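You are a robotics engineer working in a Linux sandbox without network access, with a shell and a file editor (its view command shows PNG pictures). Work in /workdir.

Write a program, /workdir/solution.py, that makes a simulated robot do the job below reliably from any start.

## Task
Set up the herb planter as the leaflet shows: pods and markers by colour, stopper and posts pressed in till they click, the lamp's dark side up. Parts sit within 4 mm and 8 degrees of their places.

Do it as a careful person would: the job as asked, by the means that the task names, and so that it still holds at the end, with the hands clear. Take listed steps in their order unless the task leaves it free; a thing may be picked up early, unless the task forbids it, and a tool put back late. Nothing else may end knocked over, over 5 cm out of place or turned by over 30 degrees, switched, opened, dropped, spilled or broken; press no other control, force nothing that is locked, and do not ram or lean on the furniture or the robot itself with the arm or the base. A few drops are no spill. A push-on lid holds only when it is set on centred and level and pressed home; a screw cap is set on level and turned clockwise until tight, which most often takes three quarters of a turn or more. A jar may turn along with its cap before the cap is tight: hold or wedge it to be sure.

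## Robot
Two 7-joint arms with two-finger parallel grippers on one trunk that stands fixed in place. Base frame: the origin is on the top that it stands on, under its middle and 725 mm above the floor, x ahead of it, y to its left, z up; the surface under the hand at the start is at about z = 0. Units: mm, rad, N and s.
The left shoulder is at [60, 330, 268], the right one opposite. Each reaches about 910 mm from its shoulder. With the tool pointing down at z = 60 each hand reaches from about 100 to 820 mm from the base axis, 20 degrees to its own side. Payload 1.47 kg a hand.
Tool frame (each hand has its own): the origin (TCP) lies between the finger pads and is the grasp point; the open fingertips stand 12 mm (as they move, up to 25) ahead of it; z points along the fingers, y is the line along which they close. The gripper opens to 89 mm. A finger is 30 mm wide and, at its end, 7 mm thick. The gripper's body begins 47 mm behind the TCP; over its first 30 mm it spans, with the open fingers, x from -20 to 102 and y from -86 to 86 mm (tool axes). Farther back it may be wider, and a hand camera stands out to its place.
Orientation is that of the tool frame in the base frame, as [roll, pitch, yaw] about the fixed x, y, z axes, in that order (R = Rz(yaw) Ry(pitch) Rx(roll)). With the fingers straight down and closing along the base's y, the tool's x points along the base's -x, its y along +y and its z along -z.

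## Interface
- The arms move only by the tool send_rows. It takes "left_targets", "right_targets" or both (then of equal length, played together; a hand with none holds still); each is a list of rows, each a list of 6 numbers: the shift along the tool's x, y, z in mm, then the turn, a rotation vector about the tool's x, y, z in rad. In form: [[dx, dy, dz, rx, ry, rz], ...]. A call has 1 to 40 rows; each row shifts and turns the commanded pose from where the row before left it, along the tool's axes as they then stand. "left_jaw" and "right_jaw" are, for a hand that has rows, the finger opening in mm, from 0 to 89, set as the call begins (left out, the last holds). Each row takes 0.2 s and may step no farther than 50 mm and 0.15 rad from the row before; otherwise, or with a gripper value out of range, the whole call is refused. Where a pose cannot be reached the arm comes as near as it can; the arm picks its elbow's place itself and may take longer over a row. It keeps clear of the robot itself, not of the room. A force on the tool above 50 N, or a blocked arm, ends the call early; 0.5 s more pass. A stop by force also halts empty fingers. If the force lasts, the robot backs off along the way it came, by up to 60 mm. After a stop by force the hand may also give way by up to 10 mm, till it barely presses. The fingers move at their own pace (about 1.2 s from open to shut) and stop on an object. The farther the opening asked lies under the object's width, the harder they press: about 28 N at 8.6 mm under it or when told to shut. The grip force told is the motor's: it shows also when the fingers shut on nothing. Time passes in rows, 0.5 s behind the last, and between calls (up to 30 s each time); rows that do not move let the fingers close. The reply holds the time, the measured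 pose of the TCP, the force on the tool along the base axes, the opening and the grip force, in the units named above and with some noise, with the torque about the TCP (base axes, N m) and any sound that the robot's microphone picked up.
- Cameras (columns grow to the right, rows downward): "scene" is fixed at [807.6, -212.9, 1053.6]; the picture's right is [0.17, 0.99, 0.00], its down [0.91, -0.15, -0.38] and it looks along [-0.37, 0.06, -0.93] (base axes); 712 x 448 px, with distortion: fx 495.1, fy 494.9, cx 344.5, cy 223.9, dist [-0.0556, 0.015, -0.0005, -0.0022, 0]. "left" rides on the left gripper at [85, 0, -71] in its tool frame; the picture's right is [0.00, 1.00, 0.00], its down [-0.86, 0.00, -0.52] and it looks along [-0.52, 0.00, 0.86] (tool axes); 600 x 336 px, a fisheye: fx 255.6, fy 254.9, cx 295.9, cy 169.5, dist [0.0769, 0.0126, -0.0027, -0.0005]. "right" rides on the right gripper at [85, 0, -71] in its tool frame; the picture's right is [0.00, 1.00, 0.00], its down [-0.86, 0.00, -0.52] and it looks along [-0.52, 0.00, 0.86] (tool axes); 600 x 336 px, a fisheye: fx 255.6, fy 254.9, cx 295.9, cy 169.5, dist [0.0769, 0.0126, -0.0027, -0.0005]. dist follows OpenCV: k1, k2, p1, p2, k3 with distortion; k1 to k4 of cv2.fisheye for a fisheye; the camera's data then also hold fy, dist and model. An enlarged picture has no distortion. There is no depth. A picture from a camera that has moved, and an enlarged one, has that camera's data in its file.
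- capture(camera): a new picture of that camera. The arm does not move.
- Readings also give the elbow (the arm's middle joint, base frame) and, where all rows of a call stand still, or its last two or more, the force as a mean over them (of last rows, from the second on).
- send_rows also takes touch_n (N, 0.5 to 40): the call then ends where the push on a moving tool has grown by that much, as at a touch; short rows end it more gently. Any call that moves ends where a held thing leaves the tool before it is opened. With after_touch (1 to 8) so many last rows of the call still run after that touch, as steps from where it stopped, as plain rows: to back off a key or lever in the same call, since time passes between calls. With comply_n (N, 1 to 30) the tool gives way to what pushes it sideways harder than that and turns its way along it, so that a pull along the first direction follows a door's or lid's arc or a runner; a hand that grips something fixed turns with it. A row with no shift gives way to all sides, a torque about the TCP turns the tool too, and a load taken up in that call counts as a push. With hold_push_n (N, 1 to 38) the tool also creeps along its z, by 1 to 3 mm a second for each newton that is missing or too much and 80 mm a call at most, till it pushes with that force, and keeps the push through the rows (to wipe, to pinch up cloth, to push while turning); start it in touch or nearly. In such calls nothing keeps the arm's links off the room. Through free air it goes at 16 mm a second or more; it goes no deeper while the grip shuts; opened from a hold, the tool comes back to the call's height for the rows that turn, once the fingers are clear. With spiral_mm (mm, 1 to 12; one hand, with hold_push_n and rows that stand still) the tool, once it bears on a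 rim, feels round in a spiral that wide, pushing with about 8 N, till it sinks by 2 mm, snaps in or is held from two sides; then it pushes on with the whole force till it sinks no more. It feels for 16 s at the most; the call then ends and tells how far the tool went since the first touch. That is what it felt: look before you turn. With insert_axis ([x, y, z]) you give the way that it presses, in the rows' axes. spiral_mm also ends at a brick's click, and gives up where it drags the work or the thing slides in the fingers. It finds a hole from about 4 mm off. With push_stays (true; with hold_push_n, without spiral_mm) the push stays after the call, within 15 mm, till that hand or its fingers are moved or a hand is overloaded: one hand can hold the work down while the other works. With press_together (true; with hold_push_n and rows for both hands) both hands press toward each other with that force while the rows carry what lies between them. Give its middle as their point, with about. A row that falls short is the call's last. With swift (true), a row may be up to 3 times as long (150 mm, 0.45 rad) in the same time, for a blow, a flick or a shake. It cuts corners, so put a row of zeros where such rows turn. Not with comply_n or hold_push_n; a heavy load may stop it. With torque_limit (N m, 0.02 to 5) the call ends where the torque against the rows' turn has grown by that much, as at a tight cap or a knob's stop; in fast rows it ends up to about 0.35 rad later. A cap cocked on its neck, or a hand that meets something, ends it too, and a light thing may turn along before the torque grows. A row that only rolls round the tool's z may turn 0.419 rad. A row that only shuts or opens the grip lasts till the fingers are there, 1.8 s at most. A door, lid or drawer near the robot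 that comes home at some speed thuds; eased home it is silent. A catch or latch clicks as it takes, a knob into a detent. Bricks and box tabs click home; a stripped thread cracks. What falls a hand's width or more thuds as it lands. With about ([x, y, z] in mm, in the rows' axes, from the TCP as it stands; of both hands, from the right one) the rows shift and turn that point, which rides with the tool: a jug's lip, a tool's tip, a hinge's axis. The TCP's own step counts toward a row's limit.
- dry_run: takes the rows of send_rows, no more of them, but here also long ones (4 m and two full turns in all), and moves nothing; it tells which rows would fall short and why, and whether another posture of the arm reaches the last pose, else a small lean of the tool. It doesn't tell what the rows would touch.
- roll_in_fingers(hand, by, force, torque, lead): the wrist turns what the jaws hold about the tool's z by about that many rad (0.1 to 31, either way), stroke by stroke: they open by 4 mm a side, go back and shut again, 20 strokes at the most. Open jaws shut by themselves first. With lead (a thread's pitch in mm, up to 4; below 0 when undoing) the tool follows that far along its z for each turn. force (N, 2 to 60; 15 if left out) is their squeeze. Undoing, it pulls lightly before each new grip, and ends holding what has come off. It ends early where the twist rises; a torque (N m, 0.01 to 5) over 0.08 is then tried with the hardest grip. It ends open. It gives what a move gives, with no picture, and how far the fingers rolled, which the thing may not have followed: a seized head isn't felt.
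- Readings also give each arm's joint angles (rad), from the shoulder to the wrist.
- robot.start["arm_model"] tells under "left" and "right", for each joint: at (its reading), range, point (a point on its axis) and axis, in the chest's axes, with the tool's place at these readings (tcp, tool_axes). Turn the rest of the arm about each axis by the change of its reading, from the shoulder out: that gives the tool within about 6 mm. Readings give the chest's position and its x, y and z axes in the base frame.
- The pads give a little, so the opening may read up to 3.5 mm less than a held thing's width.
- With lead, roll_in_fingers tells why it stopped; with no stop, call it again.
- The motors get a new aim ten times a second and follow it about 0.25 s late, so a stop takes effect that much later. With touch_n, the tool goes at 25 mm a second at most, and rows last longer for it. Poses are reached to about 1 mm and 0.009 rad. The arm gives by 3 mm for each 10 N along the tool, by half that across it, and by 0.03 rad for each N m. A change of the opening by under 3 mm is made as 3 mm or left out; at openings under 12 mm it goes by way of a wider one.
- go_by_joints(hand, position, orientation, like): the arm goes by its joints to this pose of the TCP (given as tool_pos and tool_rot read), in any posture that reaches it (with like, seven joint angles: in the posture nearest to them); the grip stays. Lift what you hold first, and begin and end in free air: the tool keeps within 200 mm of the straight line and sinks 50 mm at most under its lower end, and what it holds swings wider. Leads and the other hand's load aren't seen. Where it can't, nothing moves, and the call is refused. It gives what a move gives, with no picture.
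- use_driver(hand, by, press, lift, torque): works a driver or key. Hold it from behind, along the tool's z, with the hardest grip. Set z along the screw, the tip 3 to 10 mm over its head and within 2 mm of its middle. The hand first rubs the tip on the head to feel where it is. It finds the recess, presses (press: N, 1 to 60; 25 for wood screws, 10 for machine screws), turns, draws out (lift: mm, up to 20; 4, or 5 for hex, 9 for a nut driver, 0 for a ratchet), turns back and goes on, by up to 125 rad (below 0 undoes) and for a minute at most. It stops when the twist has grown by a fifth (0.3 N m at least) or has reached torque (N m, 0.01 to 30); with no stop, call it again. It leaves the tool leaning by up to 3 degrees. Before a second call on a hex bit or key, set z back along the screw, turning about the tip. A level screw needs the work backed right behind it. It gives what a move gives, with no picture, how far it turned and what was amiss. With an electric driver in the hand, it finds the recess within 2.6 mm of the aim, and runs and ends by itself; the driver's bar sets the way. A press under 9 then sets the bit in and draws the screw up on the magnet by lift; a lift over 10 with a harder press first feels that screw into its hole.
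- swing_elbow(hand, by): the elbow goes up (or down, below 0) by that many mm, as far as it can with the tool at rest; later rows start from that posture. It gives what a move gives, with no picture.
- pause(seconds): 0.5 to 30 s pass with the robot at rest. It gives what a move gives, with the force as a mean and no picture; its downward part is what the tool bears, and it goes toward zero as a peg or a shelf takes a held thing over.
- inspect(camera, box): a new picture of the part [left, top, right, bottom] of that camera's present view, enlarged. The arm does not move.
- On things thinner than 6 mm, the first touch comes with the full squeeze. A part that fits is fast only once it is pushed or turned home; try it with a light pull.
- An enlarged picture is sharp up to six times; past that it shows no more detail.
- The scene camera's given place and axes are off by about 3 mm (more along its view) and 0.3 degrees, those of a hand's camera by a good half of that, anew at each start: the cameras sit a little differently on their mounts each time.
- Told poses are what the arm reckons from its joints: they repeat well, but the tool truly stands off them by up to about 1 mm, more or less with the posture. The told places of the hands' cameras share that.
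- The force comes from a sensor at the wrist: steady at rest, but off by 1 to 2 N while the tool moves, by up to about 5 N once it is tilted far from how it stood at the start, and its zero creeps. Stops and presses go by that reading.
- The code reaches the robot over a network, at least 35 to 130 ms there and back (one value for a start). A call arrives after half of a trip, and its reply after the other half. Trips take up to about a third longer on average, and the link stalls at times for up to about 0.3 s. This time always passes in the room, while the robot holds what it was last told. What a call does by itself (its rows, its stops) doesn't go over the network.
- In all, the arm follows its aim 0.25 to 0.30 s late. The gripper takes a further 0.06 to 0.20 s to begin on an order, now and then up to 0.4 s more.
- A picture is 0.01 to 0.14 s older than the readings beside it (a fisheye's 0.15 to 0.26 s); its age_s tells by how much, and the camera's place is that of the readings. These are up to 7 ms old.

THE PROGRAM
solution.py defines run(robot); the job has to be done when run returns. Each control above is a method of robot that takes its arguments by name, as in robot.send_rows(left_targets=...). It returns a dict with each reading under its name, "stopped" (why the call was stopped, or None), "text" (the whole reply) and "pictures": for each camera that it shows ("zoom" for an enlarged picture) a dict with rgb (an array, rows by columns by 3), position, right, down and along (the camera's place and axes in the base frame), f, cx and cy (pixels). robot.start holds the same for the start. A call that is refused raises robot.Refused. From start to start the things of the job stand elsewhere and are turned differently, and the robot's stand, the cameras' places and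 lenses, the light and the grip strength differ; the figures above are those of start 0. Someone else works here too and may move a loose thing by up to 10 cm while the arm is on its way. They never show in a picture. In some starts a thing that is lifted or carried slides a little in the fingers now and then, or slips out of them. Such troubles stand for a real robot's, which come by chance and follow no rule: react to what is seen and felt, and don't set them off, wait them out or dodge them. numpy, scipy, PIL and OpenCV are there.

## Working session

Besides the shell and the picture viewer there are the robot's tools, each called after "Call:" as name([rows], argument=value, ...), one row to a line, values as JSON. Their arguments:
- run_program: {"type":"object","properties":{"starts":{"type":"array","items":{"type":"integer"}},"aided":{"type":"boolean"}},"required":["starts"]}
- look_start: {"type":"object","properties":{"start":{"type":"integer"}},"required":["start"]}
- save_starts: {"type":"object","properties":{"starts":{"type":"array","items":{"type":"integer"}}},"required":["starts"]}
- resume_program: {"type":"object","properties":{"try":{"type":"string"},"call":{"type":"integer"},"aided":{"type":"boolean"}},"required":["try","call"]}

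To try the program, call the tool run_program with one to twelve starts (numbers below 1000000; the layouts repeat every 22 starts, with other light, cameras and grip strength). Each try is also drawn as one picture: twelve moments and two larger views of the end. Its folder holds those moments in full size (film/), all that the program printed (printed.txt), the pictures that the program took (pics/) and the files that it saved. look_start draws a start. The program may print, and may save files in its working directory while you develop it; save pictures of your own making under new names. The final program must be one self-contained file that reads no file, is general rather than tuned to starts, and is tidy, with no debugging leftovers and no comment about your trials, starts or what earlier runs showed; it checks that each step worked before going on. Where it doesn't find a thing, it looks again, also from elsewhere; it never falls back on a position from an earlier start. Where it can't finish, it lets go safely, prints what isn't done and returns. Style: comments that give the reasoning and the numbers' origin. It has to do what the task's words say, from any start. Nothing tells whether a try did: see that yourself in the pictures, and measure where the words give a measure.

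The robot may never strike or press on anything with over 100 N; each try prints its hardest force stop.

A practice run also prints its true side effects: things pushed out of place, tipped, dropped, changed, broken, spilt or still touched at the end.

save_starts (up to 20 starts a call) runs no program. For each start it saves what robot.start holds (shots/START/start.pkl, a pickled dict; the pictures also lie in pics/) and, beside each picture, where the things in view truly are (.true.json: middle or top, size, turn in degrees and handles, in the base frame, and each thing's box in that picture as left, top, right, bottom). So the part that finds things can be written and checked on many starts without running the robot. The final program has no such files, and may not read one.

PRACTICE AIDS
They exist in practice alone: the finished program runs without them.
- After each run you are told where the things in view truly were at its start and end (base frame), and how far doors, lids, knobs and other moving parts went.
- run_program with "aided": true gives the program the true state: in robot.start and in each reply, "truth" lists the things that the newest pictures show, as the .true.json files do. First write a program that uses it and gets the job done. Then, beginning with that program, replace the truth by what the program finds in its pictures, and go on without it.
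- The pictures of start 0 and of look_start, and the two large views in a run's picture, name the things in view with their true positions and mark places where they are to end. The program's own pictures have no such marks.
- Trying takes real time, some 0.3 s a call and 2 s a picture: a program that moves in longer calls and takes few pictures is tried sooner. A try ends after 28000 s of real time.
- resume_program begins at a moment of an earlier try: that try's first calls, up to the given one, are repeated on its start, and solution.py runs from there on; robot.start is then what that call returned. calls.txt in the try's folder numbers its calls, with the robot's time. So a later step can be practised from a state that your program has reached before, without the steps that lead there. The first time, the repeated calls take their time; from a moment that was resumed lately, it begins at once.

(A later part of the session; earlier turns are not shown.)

```bash
cd /workdir && for k in 13 20; do echo "#### $k"; awk '/===== post/{f=1} f' runs/041_start$k/log.txt | cut -c1-210 | head -70; done
```

```text
#### 13
182 233s ===== post
182 233s plan left 0.20 [334.89 86.72 126.99] [-0. -0. -1.] 34 direct
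185 237s measure post s0.84/91 moved [-0.51 -1.18 -0. ] T[-379.6 14.5 -0. ] tilt 0/0
191 244s last s0.82/92 [-0.32 0.17 -0.19]
192 246s grip 15.90 27.50 [0.1 0. 0. ]
196 252s load s0.95/49 change 0.53 was T[-42.7 127. 85.5] tilt 1/0 now T[-42.8 127.2 85.5] tilt 1/0
196 252s SPOIL
197 252s planter s0.93/45 [0.15 0.13 0.06] T[0.7 0.4 0.3] tilt 0/0 dyaw 0.3
199 256s down 0.00 31.47 True [ 0.4 -0.2 0.3] T[-41.4 135.5 59.9] tilt 1/0
200 257s again down 31.47 True [0.3 0.2 0.8]
202 276s >> the left tool went since the first touch: [-0.5, -0.6, -1.4]
203 277s ease [671. 206. 185.5] [ 1. -1.6 4.9]
204 278s ease [671.1 206.1 185.5] [ 0.9 -1.4 4. ]
205 279s ease [671. 206.3 185.5] [ 0.7 -1.2 3.2]
206 280s ease [671.2 206.8 185.5] [ 0. -0.3 1.3]
206 280s spiral 30.27 [ 0.2 -0.2 1. ] [ 0.2 -7.81 30.27]
209 282s planter s0.93/50 [ 0.24 -0.19 -0.03] T[0.9 0.2 0.3] tilt 0/0 dyaw 0.4
210 284s TROUBLE the post does not go in
210 284s ===== post
213 287s load s0.72/49 change 0.33 was T[-41.7 128.5 85.9] tilt 0/0 now T[-41.6 128.4 85.9] tilt 0/0
214 287s planter s0.94/46 [-0.13 0.26 -0.03] T[0.8 0.5 0.3] tilt 0/0 dyaw 0.4
218 294s down 0.00 29.53 True [0.2 0.1 0.7] T[-41.5 127.6 57.9] tilt 0/0
219 295s again down 29.43 True [0.1 0.2 0.6]
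221 314s >> the left tool went since the first touch: [3.1, 2.1, -1.2]
222 314s ease [676.3 200.9 183.5] [1. 0.4 5.5]
223 315s ease [676.2 200.8 183.6] [1.1 0.3 3.3]
224 316s ease [675.9 200.8 183.6] [1.6 0. 2.6]
225 317s ease [675.7 200.9 183.6] [1.8 0. 3. ]
226 318s ease [675.6 200.8 183.6] [ 0.8 -0.1 2. ]
227 319s ease [675.5 200.8 184.1] [0.3 0. 0.3]
227 319s spiral 28.93 [ 0.3 0. -0.1] [-3.1 -1.79 28.92]
230 322s planter s0.95/61 [0.14 0.03 0.11] T[0.9 0.5 0.4] tilt 0/0 dyaw 0.3
231 323s TROUBLE the post does not go in
231 323s ===== post
234 327s load s0.94/50 change 14.37 was T[-380.1 14.8 45. ] tilt 0/0 now T[-384.2 17.8 45.6] tilt 8/0
237 330s load s0.88/53 change 0.31 was T[-380. 14.6 44.6] tilt 0/0 now T[-380.1 14.6 44.8] tilt 0/0
242 336s down 0.00 16.64 True [ 0.1 -0.3 -0.2] T[-379. 14.6 16.6] tilt 0/0
243 339s again down -1.86 True [ 0.8 -0.6 0.5]
246 343s plan left 0.20 [334.38 85.54 126.99] [-0. 0. -1.] 34 direct
249 345s measure post s0.89/57 moved [-0.29 0.31 0. ] T[-379.9 14.9 -0. ] tilt 0/0
254 351s last s0.91/57 [ 0.26 -0.32 -0.18]
255 352s grip 15.90 27.70 [ 0.3 -0.2 0. ]
256 354s TRUTH MOVED herb planter [538.0, 225.0, 42.0] -> [559.0, 230.0, 42.0] 0
256 354s TRUTH MOVED seed basket [608.0, 236.0, 62.0] -> [627.0, 242.0, 62.0] 0
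256 354s TRUTH MOVED green seed pod [752.0, 170.0, 36.0] -> [773.0, 177.0, 36.0] 0
256 354s TRUTH MOVED seedling dome [583.0, 326.0, 31.0] -> [602.0, 331.0, 31.0] 0
256 354s TRUTH MOVED green herb marker [235.0, 99.0, 52.0] -> [258.0, 99.0, 52.0] 1
256 354s TRUTH MOVED seed basket [869.0, 82.0, 34.0] -> [892.0, 92.0, 34.0] 0
256 354s TRUTH MOVED purple seed pod [336.0, 161.0, 36.0] -> [358.0, 162.0, 36.0] 0
256 354s TRUTH MOVED seedling dome [444.0, 365.0, 26.0] -> [457.0, 369.0, 26.0] 18
256 354s TRUTH MOVED purple herb marker [238.0, 223.0, 52.0] -> [259.0, 223.0, 52.0] 0
256 354s TRUTH MOVED seed basket [803.0, 81.0, 34.0] -> [826.0, 90.0, 34.0] 0
256 354s TRUTH MOVED red seed pod [728.0, 272.0, 36.0] -> [748.0, 280.0, 36.0] 0
256 354s TRUTH MOVED seedling dome [369.0, 339.0, 31.0] -> [388.0, 341.0, 31.0] 0
256 354s TRUTH MOVED red herb marker [236.0, 161.0, 52.0] -> [258.0, 161.0, 52.0] 0
256 354s TRUTH MOVED grow lamp [535.0, 105.0, 59.0] -> [557.0, 110.0, 59.0] 0
256 354s TRUTH MOVED filler stopper [667.0, 244.0, 75.0] -> [687.0, 250.0, 74.0] 0
260 360s load s0.51/49 change 0.42 was T[-64.9 122.2 84.6] tilt 0/0 now T[-65.1 122.2 84.6] tilt 0/0
261 360s planter s0.43/63 [0.92 4.43 0.12] T[-19.2 -0.1 0.5] tilt 0/0 dyaw 0.3
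261 360s TROUBLE the planter is no longer where it was
272 365s again basket e13 tilt 0/0; dome e3 tilt 25/18; lamp e22 tilt 0/0; post [380. 560. 333.] t0.0
272 365s ===== post
275 379s load s0.59/53 change 0.56 was T[-44.6 128.1 85.8] tilt 0/0 now T[-44.8 128.2 86. ] tilt 0/0
276 379s planter s0.93/46 [0.19 0.64 0.09] T[ 0.3 -0.1 0.5] tilt 0/0 dyaw 0.3
281 385s down 0.00 30.59 True [ 0.5 -0.2 0.4] T[-42.9 127.8 59.1] tilt 0/0
282 387s again down 30.59 True [ 0.4 -0.1 0.8]
284 406s >> the left tool went since the first touch: [2.1, 0.2, -1.4]
285 406s ease [695.2 205.6 184.4] [1.8 1.5 5.1]
286 407s ease [695.4 205.8 184.3] [1.3 0.9 3.8]
287 408s ease [695.2 205.7 184.4] [1.2 0.8 3. ]
#### 20
191 233s ===== post
191 233s plan right 0.23 [ 383.12 -220.67 126.99] [-0. -0. -1.] 34 direct
194 236s measure post s0.86/91 moved [ 0.41 -0.95 -0. ] T[ 0.5 -0.6 -0. ] tilt 0/0
199 242s last s0.78/93 [ 0.03 0.08 -0.43]
200 243s grip 15.60 27.60 [-0.2 0.1 -0.3]
204 248s load s0.71/51 change 1.76 was T[-0. -0.3 1.5] tilt 0/0 now T[-0. -0.3 -0.2] tilt 1/0
204 248s SPOIL
205 248s planter s0.94/223 [ 0.03 -0.04 0.37] T[0.3 0.1 0.3] tilt 0/0 dyaw -0.4
210 254s down 0.00 30.88 True [-0.3 -0.4 0.1] T[ 0.7 -0.1 -0.6] tilt 0/1
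211 255s again down 30.88 True [-0.2 0.2 -0.1]
213 273s >> the right tool went since the first touch: [-0.1, 0.0, -0.9]
214 274s ease [531.3 83.6 187.4] [ 1.8 -0.3 5.6]
215 275s ease [531.5 83.6 187.4] [ 1.5 -0.2 4.7]
216 275s ease [530.6 83.4 187.3] [1.5 0. 3.1]
217 276s ease [530.5 83.4 187.3] [0.8 0. 1.8]
217 276s spiral 30.08 [ 0.5 -0.5 0.4] [ -0.63 -10.34 30.08]
220 279s planter s0.93/223 [-0.47 -0.17 -0.05] T[-0.2 -0.1 0.3] tilt 0/0 dyaw -0.4
221 280s TROUBLE the post does not go in
221 280s ===== post
224 282s load s0.65/50 change 0.93 was T[ 1.6 0.2 -1.3] tilt 0/2 now T[ 1.5 -0.2 -1.2] tilt 0/2
224 282s SPOIL
225 282s planter s0.97/187 [0.29 0.19 0.2 ] T[0.1 0.1 0.5] tilt 0/0 dyaw -0.4
227 286s down 0.00 29.96 True [-0.2 0.1 0. ] T[ 1.4 0.1 -1.3] tilt 0/2
228 287s again down 29.96 True [-0.4 -0.2 0.2]
230 306s >> the right tool went since the first touch: [0.2, 0.4, -0.9]
231 306s ease [532.8 83. 186.1] [ 0.7 -1.6 5.5]
232 307s ease [532.4 83.1 186.2] [ 1.3 -1.5 4. ]
233 308s ease [531.5 83.7 186.5] [ 0.9 -0.5 1.7]
233 308s spiral 29.17 [ 0.8 -0.3 1.2] [-0.7 -7.54 29.17]
236 310s planter s0.97/185 [-0.04 0.19 -0.08] T[0. 0.3 0.4] tilt 0/0 dyaw -0.4
237 312s TROUBLE the post does not go in
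237 312s ===== post
240 316s load s0.82/51 change 5.34 was T[ 1.1 0.2 -1.4] tilt 0/3 now T[-0.8 -0.1 -1.4] tilt 3/3
243 319s load s0.86/50 change 0.39 was T[-0.5 0.1 -1.1] tilt 0/0 now T[-0.6 -0.1 -0.9] tilt 0/0
248 325s down 0.00 17.77 True [ 0. -0.1 -0.8] T[-0.5 0.2 -1.2] tilt 0/0
249 327s again down -0.93 True [-0.4 -0.2 0.1]
252 330s plan right 0.23 [ 383.53 -221.62 126.99] [-0. 0. -1.] 34 direct
255 333s measure post s0.83/57 moved [-0.18 0.34 0. ] T[ 0.3 -0.3 -0. ] tilt 0/0
262 340s last s0.83/57 [ 0.43 -0.11 -0.1 ]
263 341s grip 16.00 27.50 [-0.2 0.1 -0.5]
264 343s TRUTH MOVED herb planter [529.0, -52.0, 42.0] -> [543.0, -54.0, 42.0] 0
264 343s TRUTH MOVED green seed pod [462.0, -278.0, 36.0] -> [485.0, -282.0, 36.0] 0
264 343s TRUTH MOVED seedling dome [608.0, 162.0, 31.0] -> [615.0, 163.0, 31.0] 0
264 343s TRUTH MOVED green herb marker [409.0, 258.0, 52.0] -> [412.0, 250.0, 52.0] 3
264 343s TRUTH MOVED seed basket [386.0, -346.0, 34.0] -> [411.0, -353.0, 34.0] 0
264 343s TRUTH MOVED purple seed pod [541.0, 143.0, 36.0] -> [548.0, 141.0, 36.0] 0
264 343s TRUTH MOVED purple herb marker [533.0, 256.0, 52.0] -> [536.0, 254.0, 52.0] 0
264 343s TRUTH MOVED seed basket [511.0, 17.0, 62.0] -> [522.0, 14.0, 62.0] 0
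264 343s TRUTH MOVED red seed pod [516.0, -270.0, 36.0] -> [539.0, -272.0, 36.0] 0
264 343s TRUTH MOVED seedling dome [656.0, -46.0, 31.0] -> [670.0, -43.0, 31.0] 0
264 343s TRUTH MOVED red herb marker [471.0, 257.0, 52.0] -> [474.0, 251.0, 52.0] 2
264 343s TRUTH MOVED grow lamp [417.0, -42.0, 59.0] -> [431.0, -48.0, 59.0] 0
264 343s TRUTH MOVED filler stopper [496.0, 74.0, 75.0] -> [506.0, 70.0, 74.0] 0
268 348s load s0.38/49 change 0.68 was T[ 4.9 8.9 -2.6] tilt 0/10 now T[ 4.9 9. -2.2] tilt 0/10
269 348s planter s0.08/103 [ 1.55 -2.33 0.11] T[-12.4 -0. 0.5] tilt 0/0 dyaw -2.8
269 348s TROUBLE the planter is no longer where it was
283 353s again dome e5 tilt 43/16; dome e6 tilt 0/0; purple pod e6 tilt 0/0; dome e13 tilt 0/0; red marker e6 tilt 0/2; post e10 tilt 1/9; post [404. 152. 79.] t0.0
283 353s ===== post
286 365s load s0.43/49 change 0.45 was T[3.4 7.6 1.3] tilt 0/7 now T[3.3 7.6 1.1] tilt 0/7
287 365s planter s0.96/105 [-0.02 1.28 0.04] T[0.6 0.1 0.4] tilt 0/0 dyaw -0.2
292 371s down 0.00 32.82 True [-0.8 -0.2 -0.1] T[3.6 7.5 1.3] tilt 0/7
293 372s again down 32.82 True [-0.7 0. 0.3]
295 390s >> the right tool went since the first touch: [0.1, -2.7, -2.1]
296 391s ease [547.4 79.4 185.7] [1.7 0.2 5.6]
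297 392s ease [547.4 79.4 185.7] [ 1.2 -0.4 4.7]
298 392s ease [546.7 79.2 185.7] [0.7 0.1 2.9]
299 393s ease [545.7 80. 185.6] [-0.1 -0.1 2.2]
300 394s ease [545.8 80.2 185.6] [-0.6 -0.1 1.6]
300 394s spiral 30.52 [-0.4 -0.3 0.2] [ 0.62 -3.4 30.52]
303 397s planter s0.96/68 [-0.18 0.07 0.14] T[0.5 0.2 0.6] tilt 0/0 dyaw -0.2
```

```bash
cd /workdir && cat src/e_arm.py
```

```text
# ---------------------------------------------------------------------------------------- the arms

DOWN = np.diag([1.0, -1.0, -1.0])  # fingers straight down, the hand camera on the +x side

FULLY_OPEN = 89
WRIST, WRIST_ASIDE = 247.0, 76.0  # in the arm's model, the wrist's hinge is so far behind the TCP and off its axis
HOUSING = (60.0, 108.0)  # how far the shoulder's housing reaches ahead and to the left when the upper arm leans forward
POST_SLIDES = 28.0  # from about 25 N on, a pressed post slides so far through the fingers, up to the palm
Step = namedtuple("Step", "tool joints")


class Trouble(Exception):
    """A step did not work; the job looks again and tries anew."""


class Miss(Trouble):
    """A part has not gone in, but is still in the fingers and all else is in its place."""


def link_reach(opening):
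    """A finger rides on two parallel 55 mm links: how far they reach outward and forward."""
    outward = opening / 2 - 9.0
    return outward, np.sqrt(55.0 ** 2 - outward ** 2)


def fingertip(opening):
    """How far the fingertips stand ahead of the TCP: 12 when open, 25 when nearly shut."""
    return link_reach(opening)[1] - 30.0


@lru_cache(None)
def gripper(opening):
    """The gripper's solids in the tool frame (measured in pictures of it) and points on their surface."""
    pad, tip = opening / 2, fingertip(opening)
    outward, forward = link_reach(opening)
    pivot = np.array([0, 35.0, -91.0])
    joint = pivot + [0, outward, forward]
    knuckle = pivot + turn(-0.38 * X) @ (joint - pivot) * 0.9
    finger = (box((-16, 16), (pad, pad + 7.5), (tip - 40, tip))
              + box((-9, 9), (pad + 7.5, pad + 14), (tip - 40, tip - 8))
              + box((-14, 14), (pad + 4, pad + 18), (tip - 54, tip - 40))
              + bar(joint, [0, pad + 11, tip - 46], 12, 7.5)
              + bar(knuckle - 0.2 * (joint - knuckle), joint, 7, 7.5) + bar(pivot, knuckle, 7, 7))
    fingers = finger + finger.moved(spin(np.pi))
    body = (box((-24, 30), (-52, 52), (-75, -47)) + box((-35, 36), (-51, 51), (-150, -75))
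            + box((-57, -35), (-25, 25), (-122, -82)))
    camera = box((75, 109), (-13, 13), (-101, -67)) + bar([35, 0, -122], [85, 0, -88], 7, 6)
    points = np.vstack(fingers.surfaces(8) + (body + camera).surfaces(13))
    return fingers + body, points[points[:, 2] > -125]


class Arm:
    """One arm: its readings, a model that foretells its posture, and moves given as poses."""

    def __init__(self, robot, side):
        self.robot, self.side = robot, side
        model = robot.start["arm_model"][side]
        chest = np.array(robot.start["chest position"])
        self.at, self.range = np.array(model["at"]), np.array(model["range"])
        self.points, self.axes = np.array(model["point"]) + chest, unit(np.array(model["axis"]))
        self.tool_at = pose(model["tcp"] + chest, np.array(model["tool_axes"]).T)
        self.shoulder = self.points[0]
        self.sense = self.axes[0][2]  # the two arms' rolling joints count in opposite senses
        self.limbs = [complex(z, x) for x, _, z in np.diff(self.forward(np.zeros(7))[1][[0, 3, 4]], axis=0)]
        self.mount_error = np.eye(4)  # how the camera truly sits, against where it is said to sit
        self.load, self.load_pose = None, None  # the part in the fingers, and its pose in the tool frame
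        self.clicks = 0  # how many it has heard
        self.read(robot.start)
        self.aim = self.tool  # the commanded pose, from which the next rows count
        self.idle_force = self.force  # what the sensor last read in free air
        self.camera = inverse(self.tool) @ camera_pose(robot.start["pictures"][side])
        # Out to the side, the hand hides nothing from the scene camera and clears the leaflet (270 mm high).
        outward = np.sign(self.shoulder[1])
        self.rest = pose([380, 560 * outward, 380], turn(0.3 * outward * Z) @ DOWN)
        self.column = cylinder(66, 0, 215, *self.shoulder[:2])
        self.resting_solids = None
        self.limit_shoulder(0.15)  # till the table has been seen, the shoulder's housing stays turned to the rear

    def limit_shoulder(self, least_heading):
        """Keeps the first joint from turning farther to the right; the upper arm's roll then has to stand in for it."""
        self.range[0] = np.sort(self.sense * np.array([least_heading, np.abs(self.range[0]).max()]))
        # The robot will not let its arms come closer to each other than about 40 mm.
        self.resting_solids = self.solids(self.posture(self.rest), self.rest, radius=85)

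    def keep_shoulder_off(self, leaflet):
        """The housing on the shoulder's left is level with the leaflet's top edge, and would push it along."""
        edge = apply(leaflet.pose, TOP_EDGE) - self.shoulder
        limits = [heading(point) - np.arccos(min(1.0, HOUSING[0] / norm(point[:2])))
                  for point in edge if norm(point[:2]) < norm(HOUSING) + 15]
        self.limit_shoulder(min(0.35, max(limits, default=-2.0)))  # any more, and the arm could not get to its rest

    def read(self, reply):
        side = self.side
        roll, pitch, yaw = reply[side + "_tool_rot"]
        self.tool = pose(reply[side + "_tool_pos"], turn(yaw * Z) @ turn(pitch * Y) @ turn(roll * X))
        self.joints = np.array(reply[side + "_joint angles"])
        self.force = np.array(reply[side + "_contact_force"])
        self.opening, self.squeeze = reply[side + "_grip_width"], reply[side + "_grip_force"]
        self.clicks += len(re.findall("heard:.*(snap|click)", reply["text"]))
        if self.load:
            self.load.pose = self.tool @ self.load_pose

    def forward(self, joints):
        """The tool's pose, and each joint's point and axis, for these joint angles."""
        R, t, points, axes = np.eye(3), np.zeros(3), [], []
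        for point, axis, change in zip(self.points, self.axes, joints - self.at):
            points.append(R @ point + t)
            axes.append(R @ axis)
            R = R @ turn(axis * change)
            t = points[-1] - R @ point
        return pose(t, R) @ self.tool_at, np.array(points), np.array(axes)

    def follow(self, joints, goal, shoulder_turns=True):
        """The joints at `goal`, reached as the arm does it, by the least joint motion; None if out of reach."""
        for _ in range(30):
            T, points, axes = self.forward(joints)
            # Lengths are scaled by 300 mm so that they weigh about as much as angles.
            error = np.r_[(goal[:3, 3] - T[:3, 3]) / 300, rotvec(goal[:3, :3] @ T[:3, :3].T)]
            if norm(error) < 0.01:
                return joints if self.in_range(joints, 0.04) and joints[3] > 0.5 else None
            J = np.r_[np.cross(axes, T[:3, 3] - points).T / 300, axes.T]
            J[:, 0] *= shoulder_turns
            step = J.T @ np.linalg.solve(J @ J.T + 1e-3 * np.eye(6), error)
            joints = joints + step * min(1.0, 0.5 / np.abs(step).max())
        return None

    def in_range(self, joints, margin):
        return ((joints > self.range[:, 0] + margin) & (joints < self.range[:, 1] - margin)).all()

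    def posture(self, goal):
        """The joints for `goal` with the elbow above the line from shoulder to wrist; None if there are none."""
        (upper, fore), fingers, sense = self.limbs, goal[:3, 2], self.sense
        behind = goal[:3, 3] - WRIST * fingers - self.shoulder
        hinge = unit(np.cross(Z, behind))
        for _ in range(4):  # the wrist's place and the direction of its hinge depend on each other
            wrist = behind + WRIST_ASIDE * unit(np.cross(hinge, fingers))
            target = complex(wrist[2], norm(wrist[:2]))  # height + i * radius, in the arm's upright plane
            stretch = (abs(target) ** 2 - abs(upper) ** 2 - abs(fore) ** 2) / (2 * abs(upper * fore))
            elbow = np.arccos(np.clip(stretch, -1, 1)) + np.angle(upper / fore)
            lift = np.angle(target / (upper + fore * np.exp(1j * elbow)))
            outward = unit(wrist * [1, 1, 0])
            forearm, level = np.cos(lift + elbow) * Z + np.sin(lift + elbow) * outward, np.cross(Z, outward)
            bend = np.cross(forearm, fingers)
            hinge = unit(np.sign(bend @ hinge) * bend + 0.1 * level)  # the hinge of a straight wrist stays level
        if stretch > 0.96 or target.imag < 200:  # nearly stretched or folded, the arm gets slow and inexact
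            return None
        joints = np.array([sense * heading(wrist), lift, 0, elbow, sense * angle_about(forearm, level, hinge),
                           angle_about(hinge, forearm, fingers), 0])
        joints[6] = sense * angle_about(fingers, self.forward(joints)[0][:3, 0], goal[:3, 0])
        excess = joints[0] - np.clip(joints[0], *self.range[0] + [0.22, -0.22])
        joints[[0, 2]] += -excess, excess
        joints = self.follow(joints, goal, shoulder_turns=not excess)
        if joints is None or abs(joints[2]) > min(1.6, 0.5 + 2 * abs(excess)):
            return None
        return joints if self.in_range(joints, 0.2) else None

    def links(self, joints):
        """Centres of balls of 48 mm radius that fill the links, with the housings beside joints 2, 4 and 6."""
        T, p, a = self.forward(joints)
        share = np.linspace(0, 1, 6)[:, None]
        forearm_end = p[4] + a[4] * ((p[3] - p[4]) @ a[4])
        upper, fore = p[1] + share * (p[2] - p[1]), p[4] + share * (forearm_end - p[4])
        wrist = T[:3, 3] - np.array([[160], [205], [250]]) * T[:3, 2]
        housings = [middle + out * axis for middle, axis, outs in
                    ((upper[1], a[1], (-55, 70)), (p[3], a[3], (-55, 55)),
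                     (fore[4], a[3], (-40, 40)), (p[5], a[5], (-40, 40))) for out in outs]
        return np.vstack([upper[1:], fore, wrist, housings])

    def solids(self, joints, tool, radius=50):
        balls = [cylinder(radius, z - 0.9 * radius, z + 0.9 * radius, x, y) for x, y, z in self.links(joints)]
        return sum(balls, self.column + gripper(round(self.opening))[0].moved(tool))

    def send(self, path, jaw=None, **options):
        """Plays a list of poses as rows, 40 to a call, and returns the last reply."""
        path = [T for A, B in zip([self.aim, *path], path) for T in between(A, B, 49, 0.149)]
        for first in range(0, len(path), 40):
            poses = path[first:first + 40]
            steps = [inverse(A) @ B for A, B in zip([self.aim, *poses], poses)]
            options[self.side + "_targets"] = [np.r_[T[:3, 3], rotvec(T[:3, :3])].round(6).tolist() for T in steps]
            if jaw is not None:
                options[self.side + "_jaw"] = float(min(jaw, FULLY_OPEN))
            reply = self.robot.send_rows(**options)
            self.read(reply)
            fell_short = "out of reach" in reply["text"]
            self.aim = self.tool if reply["stopped"] or fell_short else poses[-1]
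            if fell_short:
                raise Trouble(f"the {self.side} hand fell short of its aim")
            if reply["stopped"]:
                break
        return reply

    def move(self, goal, jaw=None, step=30, **options):
        return self.send(between(self.aim, goal, step), jaw, **options)

    def set_fingers(self, opening):
        self.send([self.aim], opening)

    def settle(self, goal, points):
        """The joints stick, which leaves the tool up to 1 mm off. Nudges it till these points of it are in place."""
        for _ in range(3):
            if norm(apply(goal, points) - apply(self.tool, points), axis=1).max() < 0.55:
                break
            self.move(goal @ inverse(self.tool) @ self.aim)

    @property
    def push(self):
        return self.force - self.idle_force

    def nudge(self, up):
        """Under load the arm bends outward, which would jam a part or drag the planter; so the aim gives way."""
        return self.move(shifted(self.aim, 0.2 * self.push * [1, 1, 0] + up * Z))

    def press_till_click(self):
        """A push fit takes up to 35 N. The arm gives by 0.3 mm for each newton, and stops at 50 N."""
        clicks, start = self.clicks, self.tool
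        for _ in range(36):
            if self.clicks > clicks or norm(self.push) > 42 or apart(self.tool, start) > POST_SLIDES + 3:
                break
            if self.nudge(-min(2, 0.3 * (45 - self.push[2])))["stopped"]:
                break
            log('   nudge', self.tool[:3, 3], self.push)  #DEV
        self.ease_off()

    def ease_off(self):
        """Takes the push away, so that the arm does not spring when the fingers open."""
        for _ in range(12):
            if self.push[2] < 2 and norm(self.push[:2]) < 2:
                break
            self.nudge(np.clip(0.3 * self.push[2], 0, 3))
            log('   ease', self.tool[:3, 3], self.push)  #DEV
        self.aim = self.tool

    def feel_for_hole(self):
        self.send([self.aim] * 2, hold_push_n=8, spiral_mm=4, insert_axis=(-self.aim[2, :3]).tolist())
        self.aim = self.tool
        self.ease_off()

    def shaft(self, T, joints):
        """Steps straight up from pose T, as far as the arm gets or there can be need."""
        steps = []
        while joints is not None and not (steps and T[2, 3] > 470):
            steps.append(Step(T, joints))
            T = shifted(T, 35 * Z)
            joints = self.follow(joints, T)
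        return steps

    def across(self, first, last):
        """Steps of about a row's length from one step to another, in which all joints turn evenly."""
        coarse = [self.forward(joints)[0] for joints in np.linspace(first.joints, last.joints, 5)]
        length = max(max(apart(A, B) / 44, norm(rotvec(A[:3, :3].T @ B[:3, :3])) / 0.13)
                     for A, B in zip(coarse, coarse[1:]))
        inner = np.linspace(first.joints, last.joints, int(4 * length) + 2)[1:-1]
        return [Step(self.forward(joints)[0], joints) for joints in inner] + [last]

    def keeps_posture(self, joints, steps):
        """Whether rows along the steps, in which the arm picks its own joint angles, stay close to theirs."""
        for step in steps:
            joints = self.follow(joints, step.tool)
            if joints is None or np.abs(joints - step.joints).max() > (0.6 if self.load else 0.1):
                return False
        return True

    def go_by_joints(self, steps):
        """Goes to the last of the steps by the joints; where the robot refuses that, in two halves."""
        tool, joints = steps[-1]
        angles = [np.arctan2(tool[2, 1], tool[2, 2]), np.arctan2(-tool[2, 0], norm(tool[:2, 0])), heading(tool[:, 0])]
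        try:
            reply = self.robot.go_by_joints(hand=self.side, position=tool[:3, 3].tolist(),
                                            orientation=[float(a) for a in angles], like=joints.tolist())
        except self.robot.Refused:
            log('refused', len(steps), tool[:3, 3], joints)  #DEV
            if len(steps) == 1:
                raise
            self.go_by_joints(steps[:len(steps) // 2])
            return self.go_by_joints(steps[len(steps) // 2:])
        self.read(reply)
        self.aim = self.tool if reply["stopped"] else tool
        self.expect_free(reply)

    def expect_free(self, reply):
        if reply["stopped"]:
            raise Trouble(f"the {self.side} hand was stopped on its way")

    def travel(self, rise, across, descent, jaw=None):
        """Goes up, across and down. Rows are gentler on a load, but going by the joints sets the posture right."""
        rows = rise[1:] + across + descent[1:]
        if not self.keeps_posture(rise[-1].joints, across + descent):
            self.expect_free(self.send([step.tool for step in rise], jaw))
            # Over a dozen steps the joints' way is straight enough for the robot to take it as it is.
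            for first in range(0, len(across), 12):
                self.go_by_joints(across[first:first + 12])
            rows = descent[1:]
        if rows:
            self.expect_free(self.send([step.tool for step in rows], jaw))
        goal = descent[-1].tool
        if apart(self.tool, goal) > 3:  # after a stop the robot's aim can differ from the one kept here
            self.aim = self.tool
            self.expect_free(self.move(goal))
        self.aim, self.idle_force = goal, self.force
```

```bash
cd /workdir && cat src/f_planner.py
```

```text
# ---------------------------------------------------------------------------------------- planning

# Each part's width between the pads, and the points (x, z) on it at which it may be held, the best one
# first. The fingertips reach 10 mm past that point; the stopper's 20 leaves them 2 mm above the planter.
GRIPS = {BASKET: (44, [(0, 34), (0, 22), (9, 34), (-9, 34), (0, 10)]),
         DOME: (52, [(0, 24), (9, 24), (-9, 24), (0, 15)]),
         STOPPER: (30, [(0, 20), (0, 22), (0, 14)]), POST: (16, [(0, 100), (0, 65), (0, 45)]),
         LAMP: (36, [(0, 6), (0, 13), (35, 9), (-35, 9), (80, 13), (-80, 13), (95, 13), (-95, 13)]),
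         **dict.fromkeys(PODS.values(), (36, [(0, 40), (0, 24), (9, 40), (-9, 40), (0, 10)])),
         **dict.fromkeys(MARKERS.values(), (6, [(0, 72)]))}
FLAT_MARKER_HOLDS = [(32, 0, 66), (6, 0, 40), (6, 0, 12)]  # (width, x, z): by its plate's edges, or by its stem
PAST = 10.0
WIDER_TO_GRASP, WIDER_TO_RELEASE = (18, 9), 10  # the fingers open less where room is short
WIDE = 80  # so far apart, the fingers hide little from the hand camera
GOOD_ENOUGH = 3.6  # about the cost of a hand that leans by 45 degrees at both ends of a carry, in tight room
STAND_OFF = 75.0  # from so far back the hand camera sees a part whole, clear of the fingers
OVER_ALL = 235.0  # from this height a short part can be carried over the posts
OVER_SEAT = 25.0  # a held part is looked at when it is so far above what it goes into


class Seat:
    """Where a part is to go: a pose in the frame of the thing `on`.

    `depth` is the way from first contact to home. A part that `slides` may be let go once it is a third
    of the way in, as the fingers cannot follow it down; one that `clicks` has to be pressed.
    """

    def __init__(self, kind, on, T, depth=0.0, slides=False, clicks=False):
        self.kind, self.on, self.local, self.depth, self.slides, self.clicks = kind, on, T, depth, slides, clicks
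        self.part, self.awaits_click = None, clicks

    @property
    def pose(self):
        return self.on.pose @ self.local


def leaflet_steps(planter, herbs):
    """The seats in the leaflet's order. The planter's holes are 32 mm deep, the filler's 8 mm."""
    def seats(kinds, places, z, depth, **how):
        return [Seat(kind, planter, pose([*at, z]), depth, **how) for kind, at in zip(kinds, places)]

    return (seats([BASKET] * 3, WELLS, 28, 32, slides=True)
            + seats([PODS[herb] for herb in herbs], WELLS, 32, 40, slides=True)  # on the basket's floor
            + seats([DOME] * 3, WELLS, PLANTER_TOP, 20)
            + seats([MARKERS[herb] for herb in herbs], MARKER_HOLES, 28, 32)
            + seats([STOPPER], [FILLER], 52, 8, clicks=True)
            + seats([POST] * 2, POST_HOLES, 28, 32, clicks=True)
            + seats([LAMP], [np.mean(POST_HOLES, 0)], 148, 14))  # on the posts' shoulders


# A pose for one arm's tool, what it costs, and whatever else goes with it.
Choice = namedtuple("Choice", "cost arm tool detail")
NO_CHOICE = Choice(np.inf, None, None, None)
Grip = namedtuple("Grip", "tool width")  # the tool's pose in the part's frame, and the width between the pads
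Move = namedtuple("Move", "part seat grip opening")


def backed(T, distance):
    return shifted(T, -distance * T[:3, 2])


def lean_cost(lean):
    return 1.2 * lean ** 2 + 0.3 * lean


def like_turns(kind):
    """The turns about its z that leave a part as it was; a marker has its name on both sides."""
    return around(24 if kind.is_round else 2)


def grips(part):
    """Yields the ways to hold a part, each with its cost and the angle between the hand's axis and the part's."""
    kind, lying = part.kind, abs(part.pose[2, 2]) < 0.5
    flat = kind in MARKERS.values() and abs(part.pose[2, 1]) > 0.7
    holds = FLAT_MARKER_HOLDS if flat else [(GRIPS[kind][0], x, z) for x, z in GRIPS[kind][1]]
    leans = sorted(np.arange(-11, 13) * np.pi / 12, key=lambda lean: abs(abs(lean) - part.tilt / 2))
    floor = (kind.points @ part.pose[2, :3]).min() + 1.2
    for (rank, (width, x, z)), lean in itertools.product(enumerate(holds), leans):
        tool = backed(pose([x, 0, z], DOWN @ turn(lean * Y)), fingertip(width) - PAST)
        if part.tilt > 1:  # the hold moves up till the fingertips' corners clear what the part rests on
            up = turn(-np.sign(lean) * part.tilt * Y) @ Z
            corners = apply(tool, [[side, 0, fingertip(width)] for side in (-16, 16)])
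            tool = shifted(tool, max(0.0, floor - (corners @ up).min()) * up)
        yield Grip(spin(flat * np.pi / 2) @ tool, width), 0.4 * min(rank, 1) + 0.05 * rank, abs(lean)
    if lying and kind.size[2] <= 80:  # by its ends it cannot be stood up, but it can be taken out of a gap
        width = round(kind.size[2])
        tool = backed(pose(kind.middle, turn(np.pi / 2 * X)), fingertip(width) - min(5, kind.size[1] / 2 - 1.2))
        for a in around(2):
            yield Grip(tool @ spin(a), width), 0.6, np.pi / 2


def cheapest(choices, extra_cost, bound=np.inf):
    """The best choice under `bound`. `extra_cost` is slow, so it is asked only where it can matter."""
    best = NO_CHOICE
    for choice in sorted(choices, key=lambda choice: choice.cost):
        if choice.cost >= min(bound, best.cost - 0.03):
            break
        cost = choice.cost + extra_cost(choice)
        if cost < min(bound, best.cost):
            best = choice._replace(cost=cost)
    return best


class Planner:
    """Chooses grasps, viewpoints and paths that are in reach and clear of everything known."""

    def __init__(self, world, arms):
        self.world, self.arms = world, arms
        self.failed = []  # choices that did not work out
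        self.used_rests = []  # poses in which parts were put down; a second time would help no more than the first
        self.unseen = box((-1500, 1500), (-1500, 1500), (0, 150))  # till all parts are found: a post's height

    @contextmanager
    def trying(self, choice):
        """A choice that ends in trouble is remembered, so that another one is tried next time."""
        self.failed.append(choice)
        yield
        self.failed.pop()

    def ground(self):
        return TABLE + self.world.board.solids

    def obstacles(self, arm, *without):
        other = next(other for other in self.arms if other is not arm)
        return self.world.solids(arm.load, *without) + self.unseen + arm.column + other.resting_solids

    def choice(self, arm, T, cost=0.0, detail=None):
        """Costs a tool pose: best is an upright hand, the wrist's roll near its middle, the arm half bent."""
        wrist = T[:3, 3] - WRIST * T[:3, 2] - arm.shoulder
        if T[2, 2] > -0.1 or norm(wrist) > 770:
            return NO_CHOICE
        lean = np.arccos(min(1.0, -T[2, 2]))
        roll = wrap(heading(wrist) - heading(T[:2, 0] + [-T[1, 1], T[0, 1]]))
        stretch = max(0.0, norm(wrist) - 540, 300 - norm(wrist[:2])) / 100
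        repeats = sum(old.arm is arm and apart(old.tool, T) < 25 and np.abs(old.tool - T)[:3, :3].max() < 0.3
                      for old in self.failed)
        return Choice(cost + lean_cost(lean) + 0.01 * roll ** 4 + 0.2 * stretch ** 2 + 2 * repeats,
                      arm, T, detail)

    def strain(self, arm, poses, opening, obstacles):
        """The added cost of tight room at these poses; infinite if the hand would touch or cannot get there."""
        room, points = 15.0, gripper(opening)[1]
        leeway = 2.0 * (points[:, 2:] > 0) * Z  # only the fingertips may come close to what is beneath them
        if any(self.ground().clearance(apply(T, points) + leeway, 5) < 2.3 for T in poses[:2]):
            return np.inf
        for T in poses:
            room = obstacles.clearance(apply(T, points) + leeway, room)
            if room < 2.5:
                return np.inf
        top = shifted(poses[-1], max(0.0, OVER_ALL - poses[-1][2, 3]) * Z)
        for T in (*poses[:3], top):
            joints = arm.posture(T)
            if joints is None or not self.links_clear(arm, joints, obstacles + self.ground(), 14):
                return np.inf
        return 1.5 * (1 - room / 15) ** 2

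    def links_clear(self, arm, joints, solids, margin):
        links = arm.links(joints)
        elbow, wrist = links[4:5], links[11:14]
        # No camera watches the room behind the robot: the elbow may enter it only a little, the wrist not at all.
        if joints[1] < -0.65 + 0.008 * margin and not self.world.on_table(elbow, margin - 30).all():
            return False
        if not self.world.on_table(wrist[wrist[:, 0] < arm.shoulder[0] + 60 + margin], 100 + margin).all():
            return False
        solids = solids.only(norm(solids.poses[:, :2, 3] - arm.shoulder[:2], axis=1) > 1)  # not its own column
        return solids.clearance(links, 70) > 48 + margin

    def route(self, arm, goal, opening):
        """The lowest way up, across and down to `goal`. Across, it keeps 20 mm from all things; else 1 mm will do."""
        points = gripper(round(max(opening, arm.opening)))[1]
        if arm.load:
            points = np.vstack([points, apply(arm.load_pose, arm.load.kind.points)])
        solids = self.obstacles(arm) + self.ground()

        def free_part(steps, margin, link_margin):
            for count, (A, B) in enumerate(zip(steps, steps[1:]), 1):
                swept = np.vstack([apply(T, points) for T in between(A.tool, B.tool, 20)])
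                if solids.clearance(swept, 21) < margin or not self.links_clear(arm, B.joints, solids, link_margin):
                    return steps[:count]
            return steps

        def free_shaft(T, joints, link_margin):
            """Rising out of a holder, a part is at first within that holder's solid."""
            room = solids.clearance(apply(T, points))
            return free_part(arm.shaft(T, joints), min(1.0, room - 1) if room > -2 else -40, link_margin)

        up = free_shaft(arm.aim, arm.joints, 0 if self.links_clear(arm, arm.joints, solids, 0) else -40)
        down = free_shaft(goal, arm.posture(goal), 0)
        for floor in sorted(step.tool[2, 3] for step in up + down)[1:] if down else ():
            rise, descent = ([step for step in shaft if step.tool[2, 3] <= floor] or shaft[:1] for shaft in (up, down))
            across = arm.across(rise[-1], descent[-1])
            if len(free_part(rise[-1:] + across, 20, 5)) > len(across):
                return rise, across, descent[::-1]
        return None

    def viewpoint(self, arms, thing, preference=lambda sight: 0.0, rolls=(0.0,)):
        """A pose from which a hand camera sees the thing; `preference` costs the direction from it to the camera."""
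        choices, points = [], apply(thing.pose, thing.kind.points)
        others = self.world.solids(thing)
        for arm, distance, lean, yaw in itertools.product(arms, (125, 170, 230), (-0.45, 0, 0.3, 0.6, 0.9), around(12)):
            outward = unit((thing.middle - arm.shoulder) * [1, 1, 0])
            T = backed(pose(thing.middle, turn(lean * np.cross(outward, Z)) @ turn(yaw * Z) @ DOWN), distance)
            eye = apply(T, arm.camera[:3, 3])
            cost = distance / 300 + 0.3 * (arm.aim is arm.rest) + preference(unit(eye - thing.middle))
            choices.append(self.choice(arm, T, cost, eye))

        def extra_cost(choice):
            poses = [backed(choice.tool, -20) @ spin(roll) for roll in rolls]
            middle = choice.arm.posture(choice.tool)
            if middle is None or abs(middle[6]) + max(rolls) > 2.8:
                return np.inf
            return (3 * others.hide(points, choice.detail).mean()
                    + self.strain(choice.arm, poses, WIDE, self.obstacles(choice.arm)))

        return cheapest(choices, extra_cost)

    def way_out(self, part):
        """The sideways shift, if any, after which the part can rise freely (it may stand partly under the lamp)."""
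        points = apply(part.pose, part.kind.points)
        others = self.world.solids(part).near(part.middle, 200)
        least = np.minimum(others.distances(points).min(1) - 1.5, 2.0)
        for shift in [0 * X, *radial(around(12), 10), *radial(around(12), 20), *radial(around(12), 40)]:
            steps = [shift / 2, shift] + [shift + z * Z for z in (8, 16, 28, 42, 60)]
            if (others.distances(np.vstack([points + step for step in steps])).min(1) > least).all():
                return shift
        return 0 * X

    def pick(self, arm, part, grip, shift, obstacles, bound):
        """The best turn of a grip about the part's axis; its detail is how far to open the fingers."""
        level = heading(part.pose[2, :2]) if part.kind.is_round else 0.0  # at this turn the fingers close level
        choices = [self.choice(arm, part.pose @ spin(level + a) @ grip.tool) for a in like_turns(part.kind)]
        choices = [choice._replace(cost=choice.cost + 0.5 * i, detail=grip.width + wider)
                   for choice in choices for i, wider in enumerate(WIDER_TO_GRASP)]

        def extra_cost(choice):
            advance = fingertip(grip.width) - fingertip(choice.detail)
            poses = [backed(choice.tool, d) for d in (-advance, STAND_OFF, 45, 20)]
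            poses += [shifted(choice.tool, shift + z * Z) for z in (0, 40, 100)]
            return self.strain(arm, poses, choice.detail, obstacles)

        return cheapest(choices, extra_cost, bound)

    def place(self, arm, grip, seat, obstacles, bound=np.inf):
        """The best tool pose for letting go at the seat; its detail is the part's pose there, in the seat's frame."""
        kind = seat.kind
        opening = grip.width + WIDER_TO_RELEASE
        early = max(0.0, seat.depth + 2.5 - apply(grip.tool, gripper(grip.width)[1])[:, 2].min()) * seat.slides
        if early > 0.67 * seat.depth:
            return NO_CHOICE
        slides = (-POST_SLIDES / 2, -POST_SLIDES) * (kind is POST and seat.clicks)
        ends = [pose(early * Z, turn(a * Z)) for a in like_turns(kind)]
        choices = [self.choice(arm, seat.pose @ end @ grip.tool, early / 50, end) for end in ends]

        def extra_cost(choice):
            over = shifted(choice.tool, (seat.depth - early + OVER_SEAT) * Z)
            lowest = shifted(choice.tool, 4 * (not seat.depth) * Z)  # on a bare top the fingertips may touch first
            poses = [lowest, over, backed(choice.tool, STAND_OFF), backed(choice.tool, 25),
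                     *[shifted(choice.tool, z * Z) for z in (*slides, 25)], shifted(over, 25 * Z)]
            return self.strain(arm, poses, opening, obstacles) / 2

        return cheapest(choices, extra_cost, bound)

    def press(self, seat):
        """The best tool pose at which the shut fingertips bear on the top of the part in the seat."""
        aside = 8.0 * (seat.kind is BASKET)  # so that they meet its rim
        top = apply(seat.pose, [0, 0, seat.kind.size[2]])
        poses = [pose(top, turn(yaw * Z) @ DOWN) @ pose([aside, 0, -fingertip(0)]) for yaw in around(24)]
        choices = [self.choice(arm, T, 0.3 * (arm.aim is arm.rest)) for arm in self.arms for T in poses]
        return cheapest(choices, lambda choice: self.strain(choice.arm, [choice.tool], 0,
                                                            self.obstacles(choice.arm, seat.part)))

    def shove(self, part):
        """A place behind the part for the shut fingers; its detail is a push that takes the part into the open."""
        others, points, choices = self.world.solids(part), apply(part.pose, part.kind.points) - part.middle, []
        for a, way in itertools.product(around(16), (50, 100, 170)):
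            R = turn((heading(self.world.planter.pose[:, 0]) + a) * Z)  # so that two run along the planter
            track = part.middle + np.outer(np.linspace(0, way, 12), R[:, 0])
            if others.clearance(track, 30) < part.kind.size.min() / 2 - 3 or not self.world.on_table(track, 100)[-1]:
                continue
            cost = (80 - others.clearance(track[-1] + np.outer([20, 50, 80], Z), 80)) / 15 + way / 200
            behind = (points @ R[:, 0]).min() - 22  # half a finger's width, and some room
            for arm, aside, yaw in itertools.product(self.arms, (0, -9, 9), around(4)):
                T = pose(part.middle + R @ [behind, aside, fingertip(0) - 1], R @ turn(yaw * Z) @ DOWN)
                choices.append(self.choice(arm, T, cost + abs(aside) / 30, way * R[:, 0]))

        def extra_cost(choice):
            poses = [shifted(choice.tool, share * choice.detail + z * Z)
                     for z in (0, 50) for share in (0, 1, 0.2, 0.4, 0.6, 0.8)]
            return self.strain(choice.arm, poses, 0, self.obstacles(choice.arm, part)) / 2

        return cheapest(choices, extra_cost)

    def transfer(self, part, seats, bound=12.0):
        """The best grasp of the part with which it can be put on one of the seats."""
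        kind, best, shift = part.kind, NO_CHOICE, self.way_out(part)
        holder = kind.holder.moved(part.pose) if part.shape is not kind else Solids()
        obstacles = {arm: self.obstacles(arm, part) + holder for arm in self.arms}
        for (grip, cost, lean), arm in itertools.product(grips(part), self.arms):
            cost += 0.35 * (arm.aim is arm.rest)
            at_pick, at_seat = (lean_cost(abs(lean - angle(T[:3, 2], Z))) for T in (part.pose, seats[0].pose))
            if (cost + at_pick + at_seat >= bound
                    or kind.solids.clearance(apply(grip.tool, gripper(grip.width + 10)[1])) < 4):
                continue
            pick = self.pick(arm, part, grip, shift, obstacles[arm], bound - cost - at_seat)
            for seat in seats if pick.arm else ():
                total = cost + pick.cost + self.place(arm, grip, seat, obstacles[arm], bound - cost - pick.cost).cost
                if total < bound:
                    best, bound = pick._replace(cost=total, detail=Move(part, seat, grip, pick.detail)), total - 0.03
        return best

    def free_spots(self, part):
        """Some roomy places on the board or the table, away from their edges; those near the planter first."""
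        world = self.world
        spots = apply(world.board.pose, list(itertools.product(range(-560, 561, 20), range(-140, 241, 20), [0])))
        margin = world.board.margin(spots)
        spots[:, 2] = BOARD_TOP * (margin > 0)
        spots = spots[(np.abs(margin + 10) > part.kind.size.max() / 2 + 25) & world.on_table(spots, 75)]
        others = sum((arm.column for arm in self.arms), world.solids(part))
        room = others.distances(spots + 35 * Z).min(0) - part.kind.size.max() / 2
        worth = np.minimum(room, 70) - 0.1 * norm(spots - world.planter.middle, axis=1)
        for arm in self.arms:  # near a column, one arm is cramped and is in the other's way
            worth -= 0.5 * np.maximum(0, 300 - norm((spots - arm.shoulder)[:, :2], axis=1))
        chosen = []
        for i in np.argsort(-worth):
            if room[i] > 18 and all(norm(spots[i] - spot) > 90 for spot in chosen):
                chosen.append(spots[i])
        return chosen[:8]

    def rests(self, part, R):
        """Seats on the free spots for the part turned by R."""
        low = (part.kind.points @ R[2]).min()
        board = self.world.board
        poses = [pose(spot - R @ part.kind.middle * [1, 1, 0] - low * Z, R) for spot in self.free_spots(part)]
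        return [Seat(part.kind, board, inverse(board.pose) @ T) for T in poses
                if not any(np.allclose(T, used, atol=0.1) for used in self.used_rests)]

    def stands(self, part):
        """Seats other than on the planter where the part can be left upright."""
        if part.kind.is_squat:
            return self.rests(part, np.eye(3))
        return [seat for seat in self.world.empty_holders if np.array_equal(seat.kind.size, part.kind.size)
                and all(apart(other.pose, seat.pose) > 8 for other in self.world.parts)]

    def next_move(self, parts, seat):
        """A grasp that takes one of the parts to the seat, or to a place from which it can be taken there."""
        direct = NO_CHOICE
        for part in sorted(parts, key=lambda part: part.tilt):
            direct = min(direct, self.transfer(part, [seat], min(direct.cost, 8)), key=lambda choice: choice.cost)
        for part in parts if direct.cost > GOOD_ENOUGH and seat.kind is not LAMP else ():
            standing = self.stands(part)
            lying = [self.rests(part, turn(a * Z) @ turn(np.pi / 2 * X))[:4] for a in around(6 if part.tilt > 1 else 0)]
            for rests, then in ((standing, [seat]), (list(itertools.chain(*zip(*lying))), [seat, *standing])):
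                first = self.transfer(part, rests, min(direct.cost - 1, 8)) if rests else NO_CHOICE
                if first.arm and part.tilt > 2.2:  # from upside down, lying anyhow is a step ahead
                    return first
                for rest in [first.detail.seat] + rests if first.arm else ():
                    here, part.pose = part.pose, rest.pose
                    onward = self.transfer(part, then, min(direct.cost - 1, GOOD_ENOUGH))  # it has to be worth it
                    part.pose = here
                    move = self.transfer(part, [rest], first.cost + 1) if onward.arm else NO_CHOICE
                    if move.arm:
                        return move
        return direct
```

```bash
cd /workdir && grep -n "^25[5-7] " runs/041_start13/calls.log | cut -c1-400; sed -n 255,258p runs/041_start13/calls.txt | cut -c1-300; grep -n "empty_holders" src/*.py
```

```text
255:255 352.4 send_rows {'left_targets': 1, 'left_jaw': 4.0} 
256:256 354.5 send_rows {'left_targets': 7} 
257:257 355.8 send_rows {'left_targets': 3} 
255 352.4 s send_rows
256 354.5 s send_rows
257 355.8 s send_rows
258 358.4 s send_rows
src/d_vision.py:298:        self.parts, self.empty_holders = [], []
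src/d_vision.py:304:        holders = sum((seat.kind.holder.moved(seat.pose) for seat in self.empty_holders), MAST)
src/f_planner.py:341:        return [seat for seat in self.world.empty_holders if np.array_equal(seat.kind.size, part.kind.size)
src/g_job.py:336:            world.empty_holders.append(self.origin)
```

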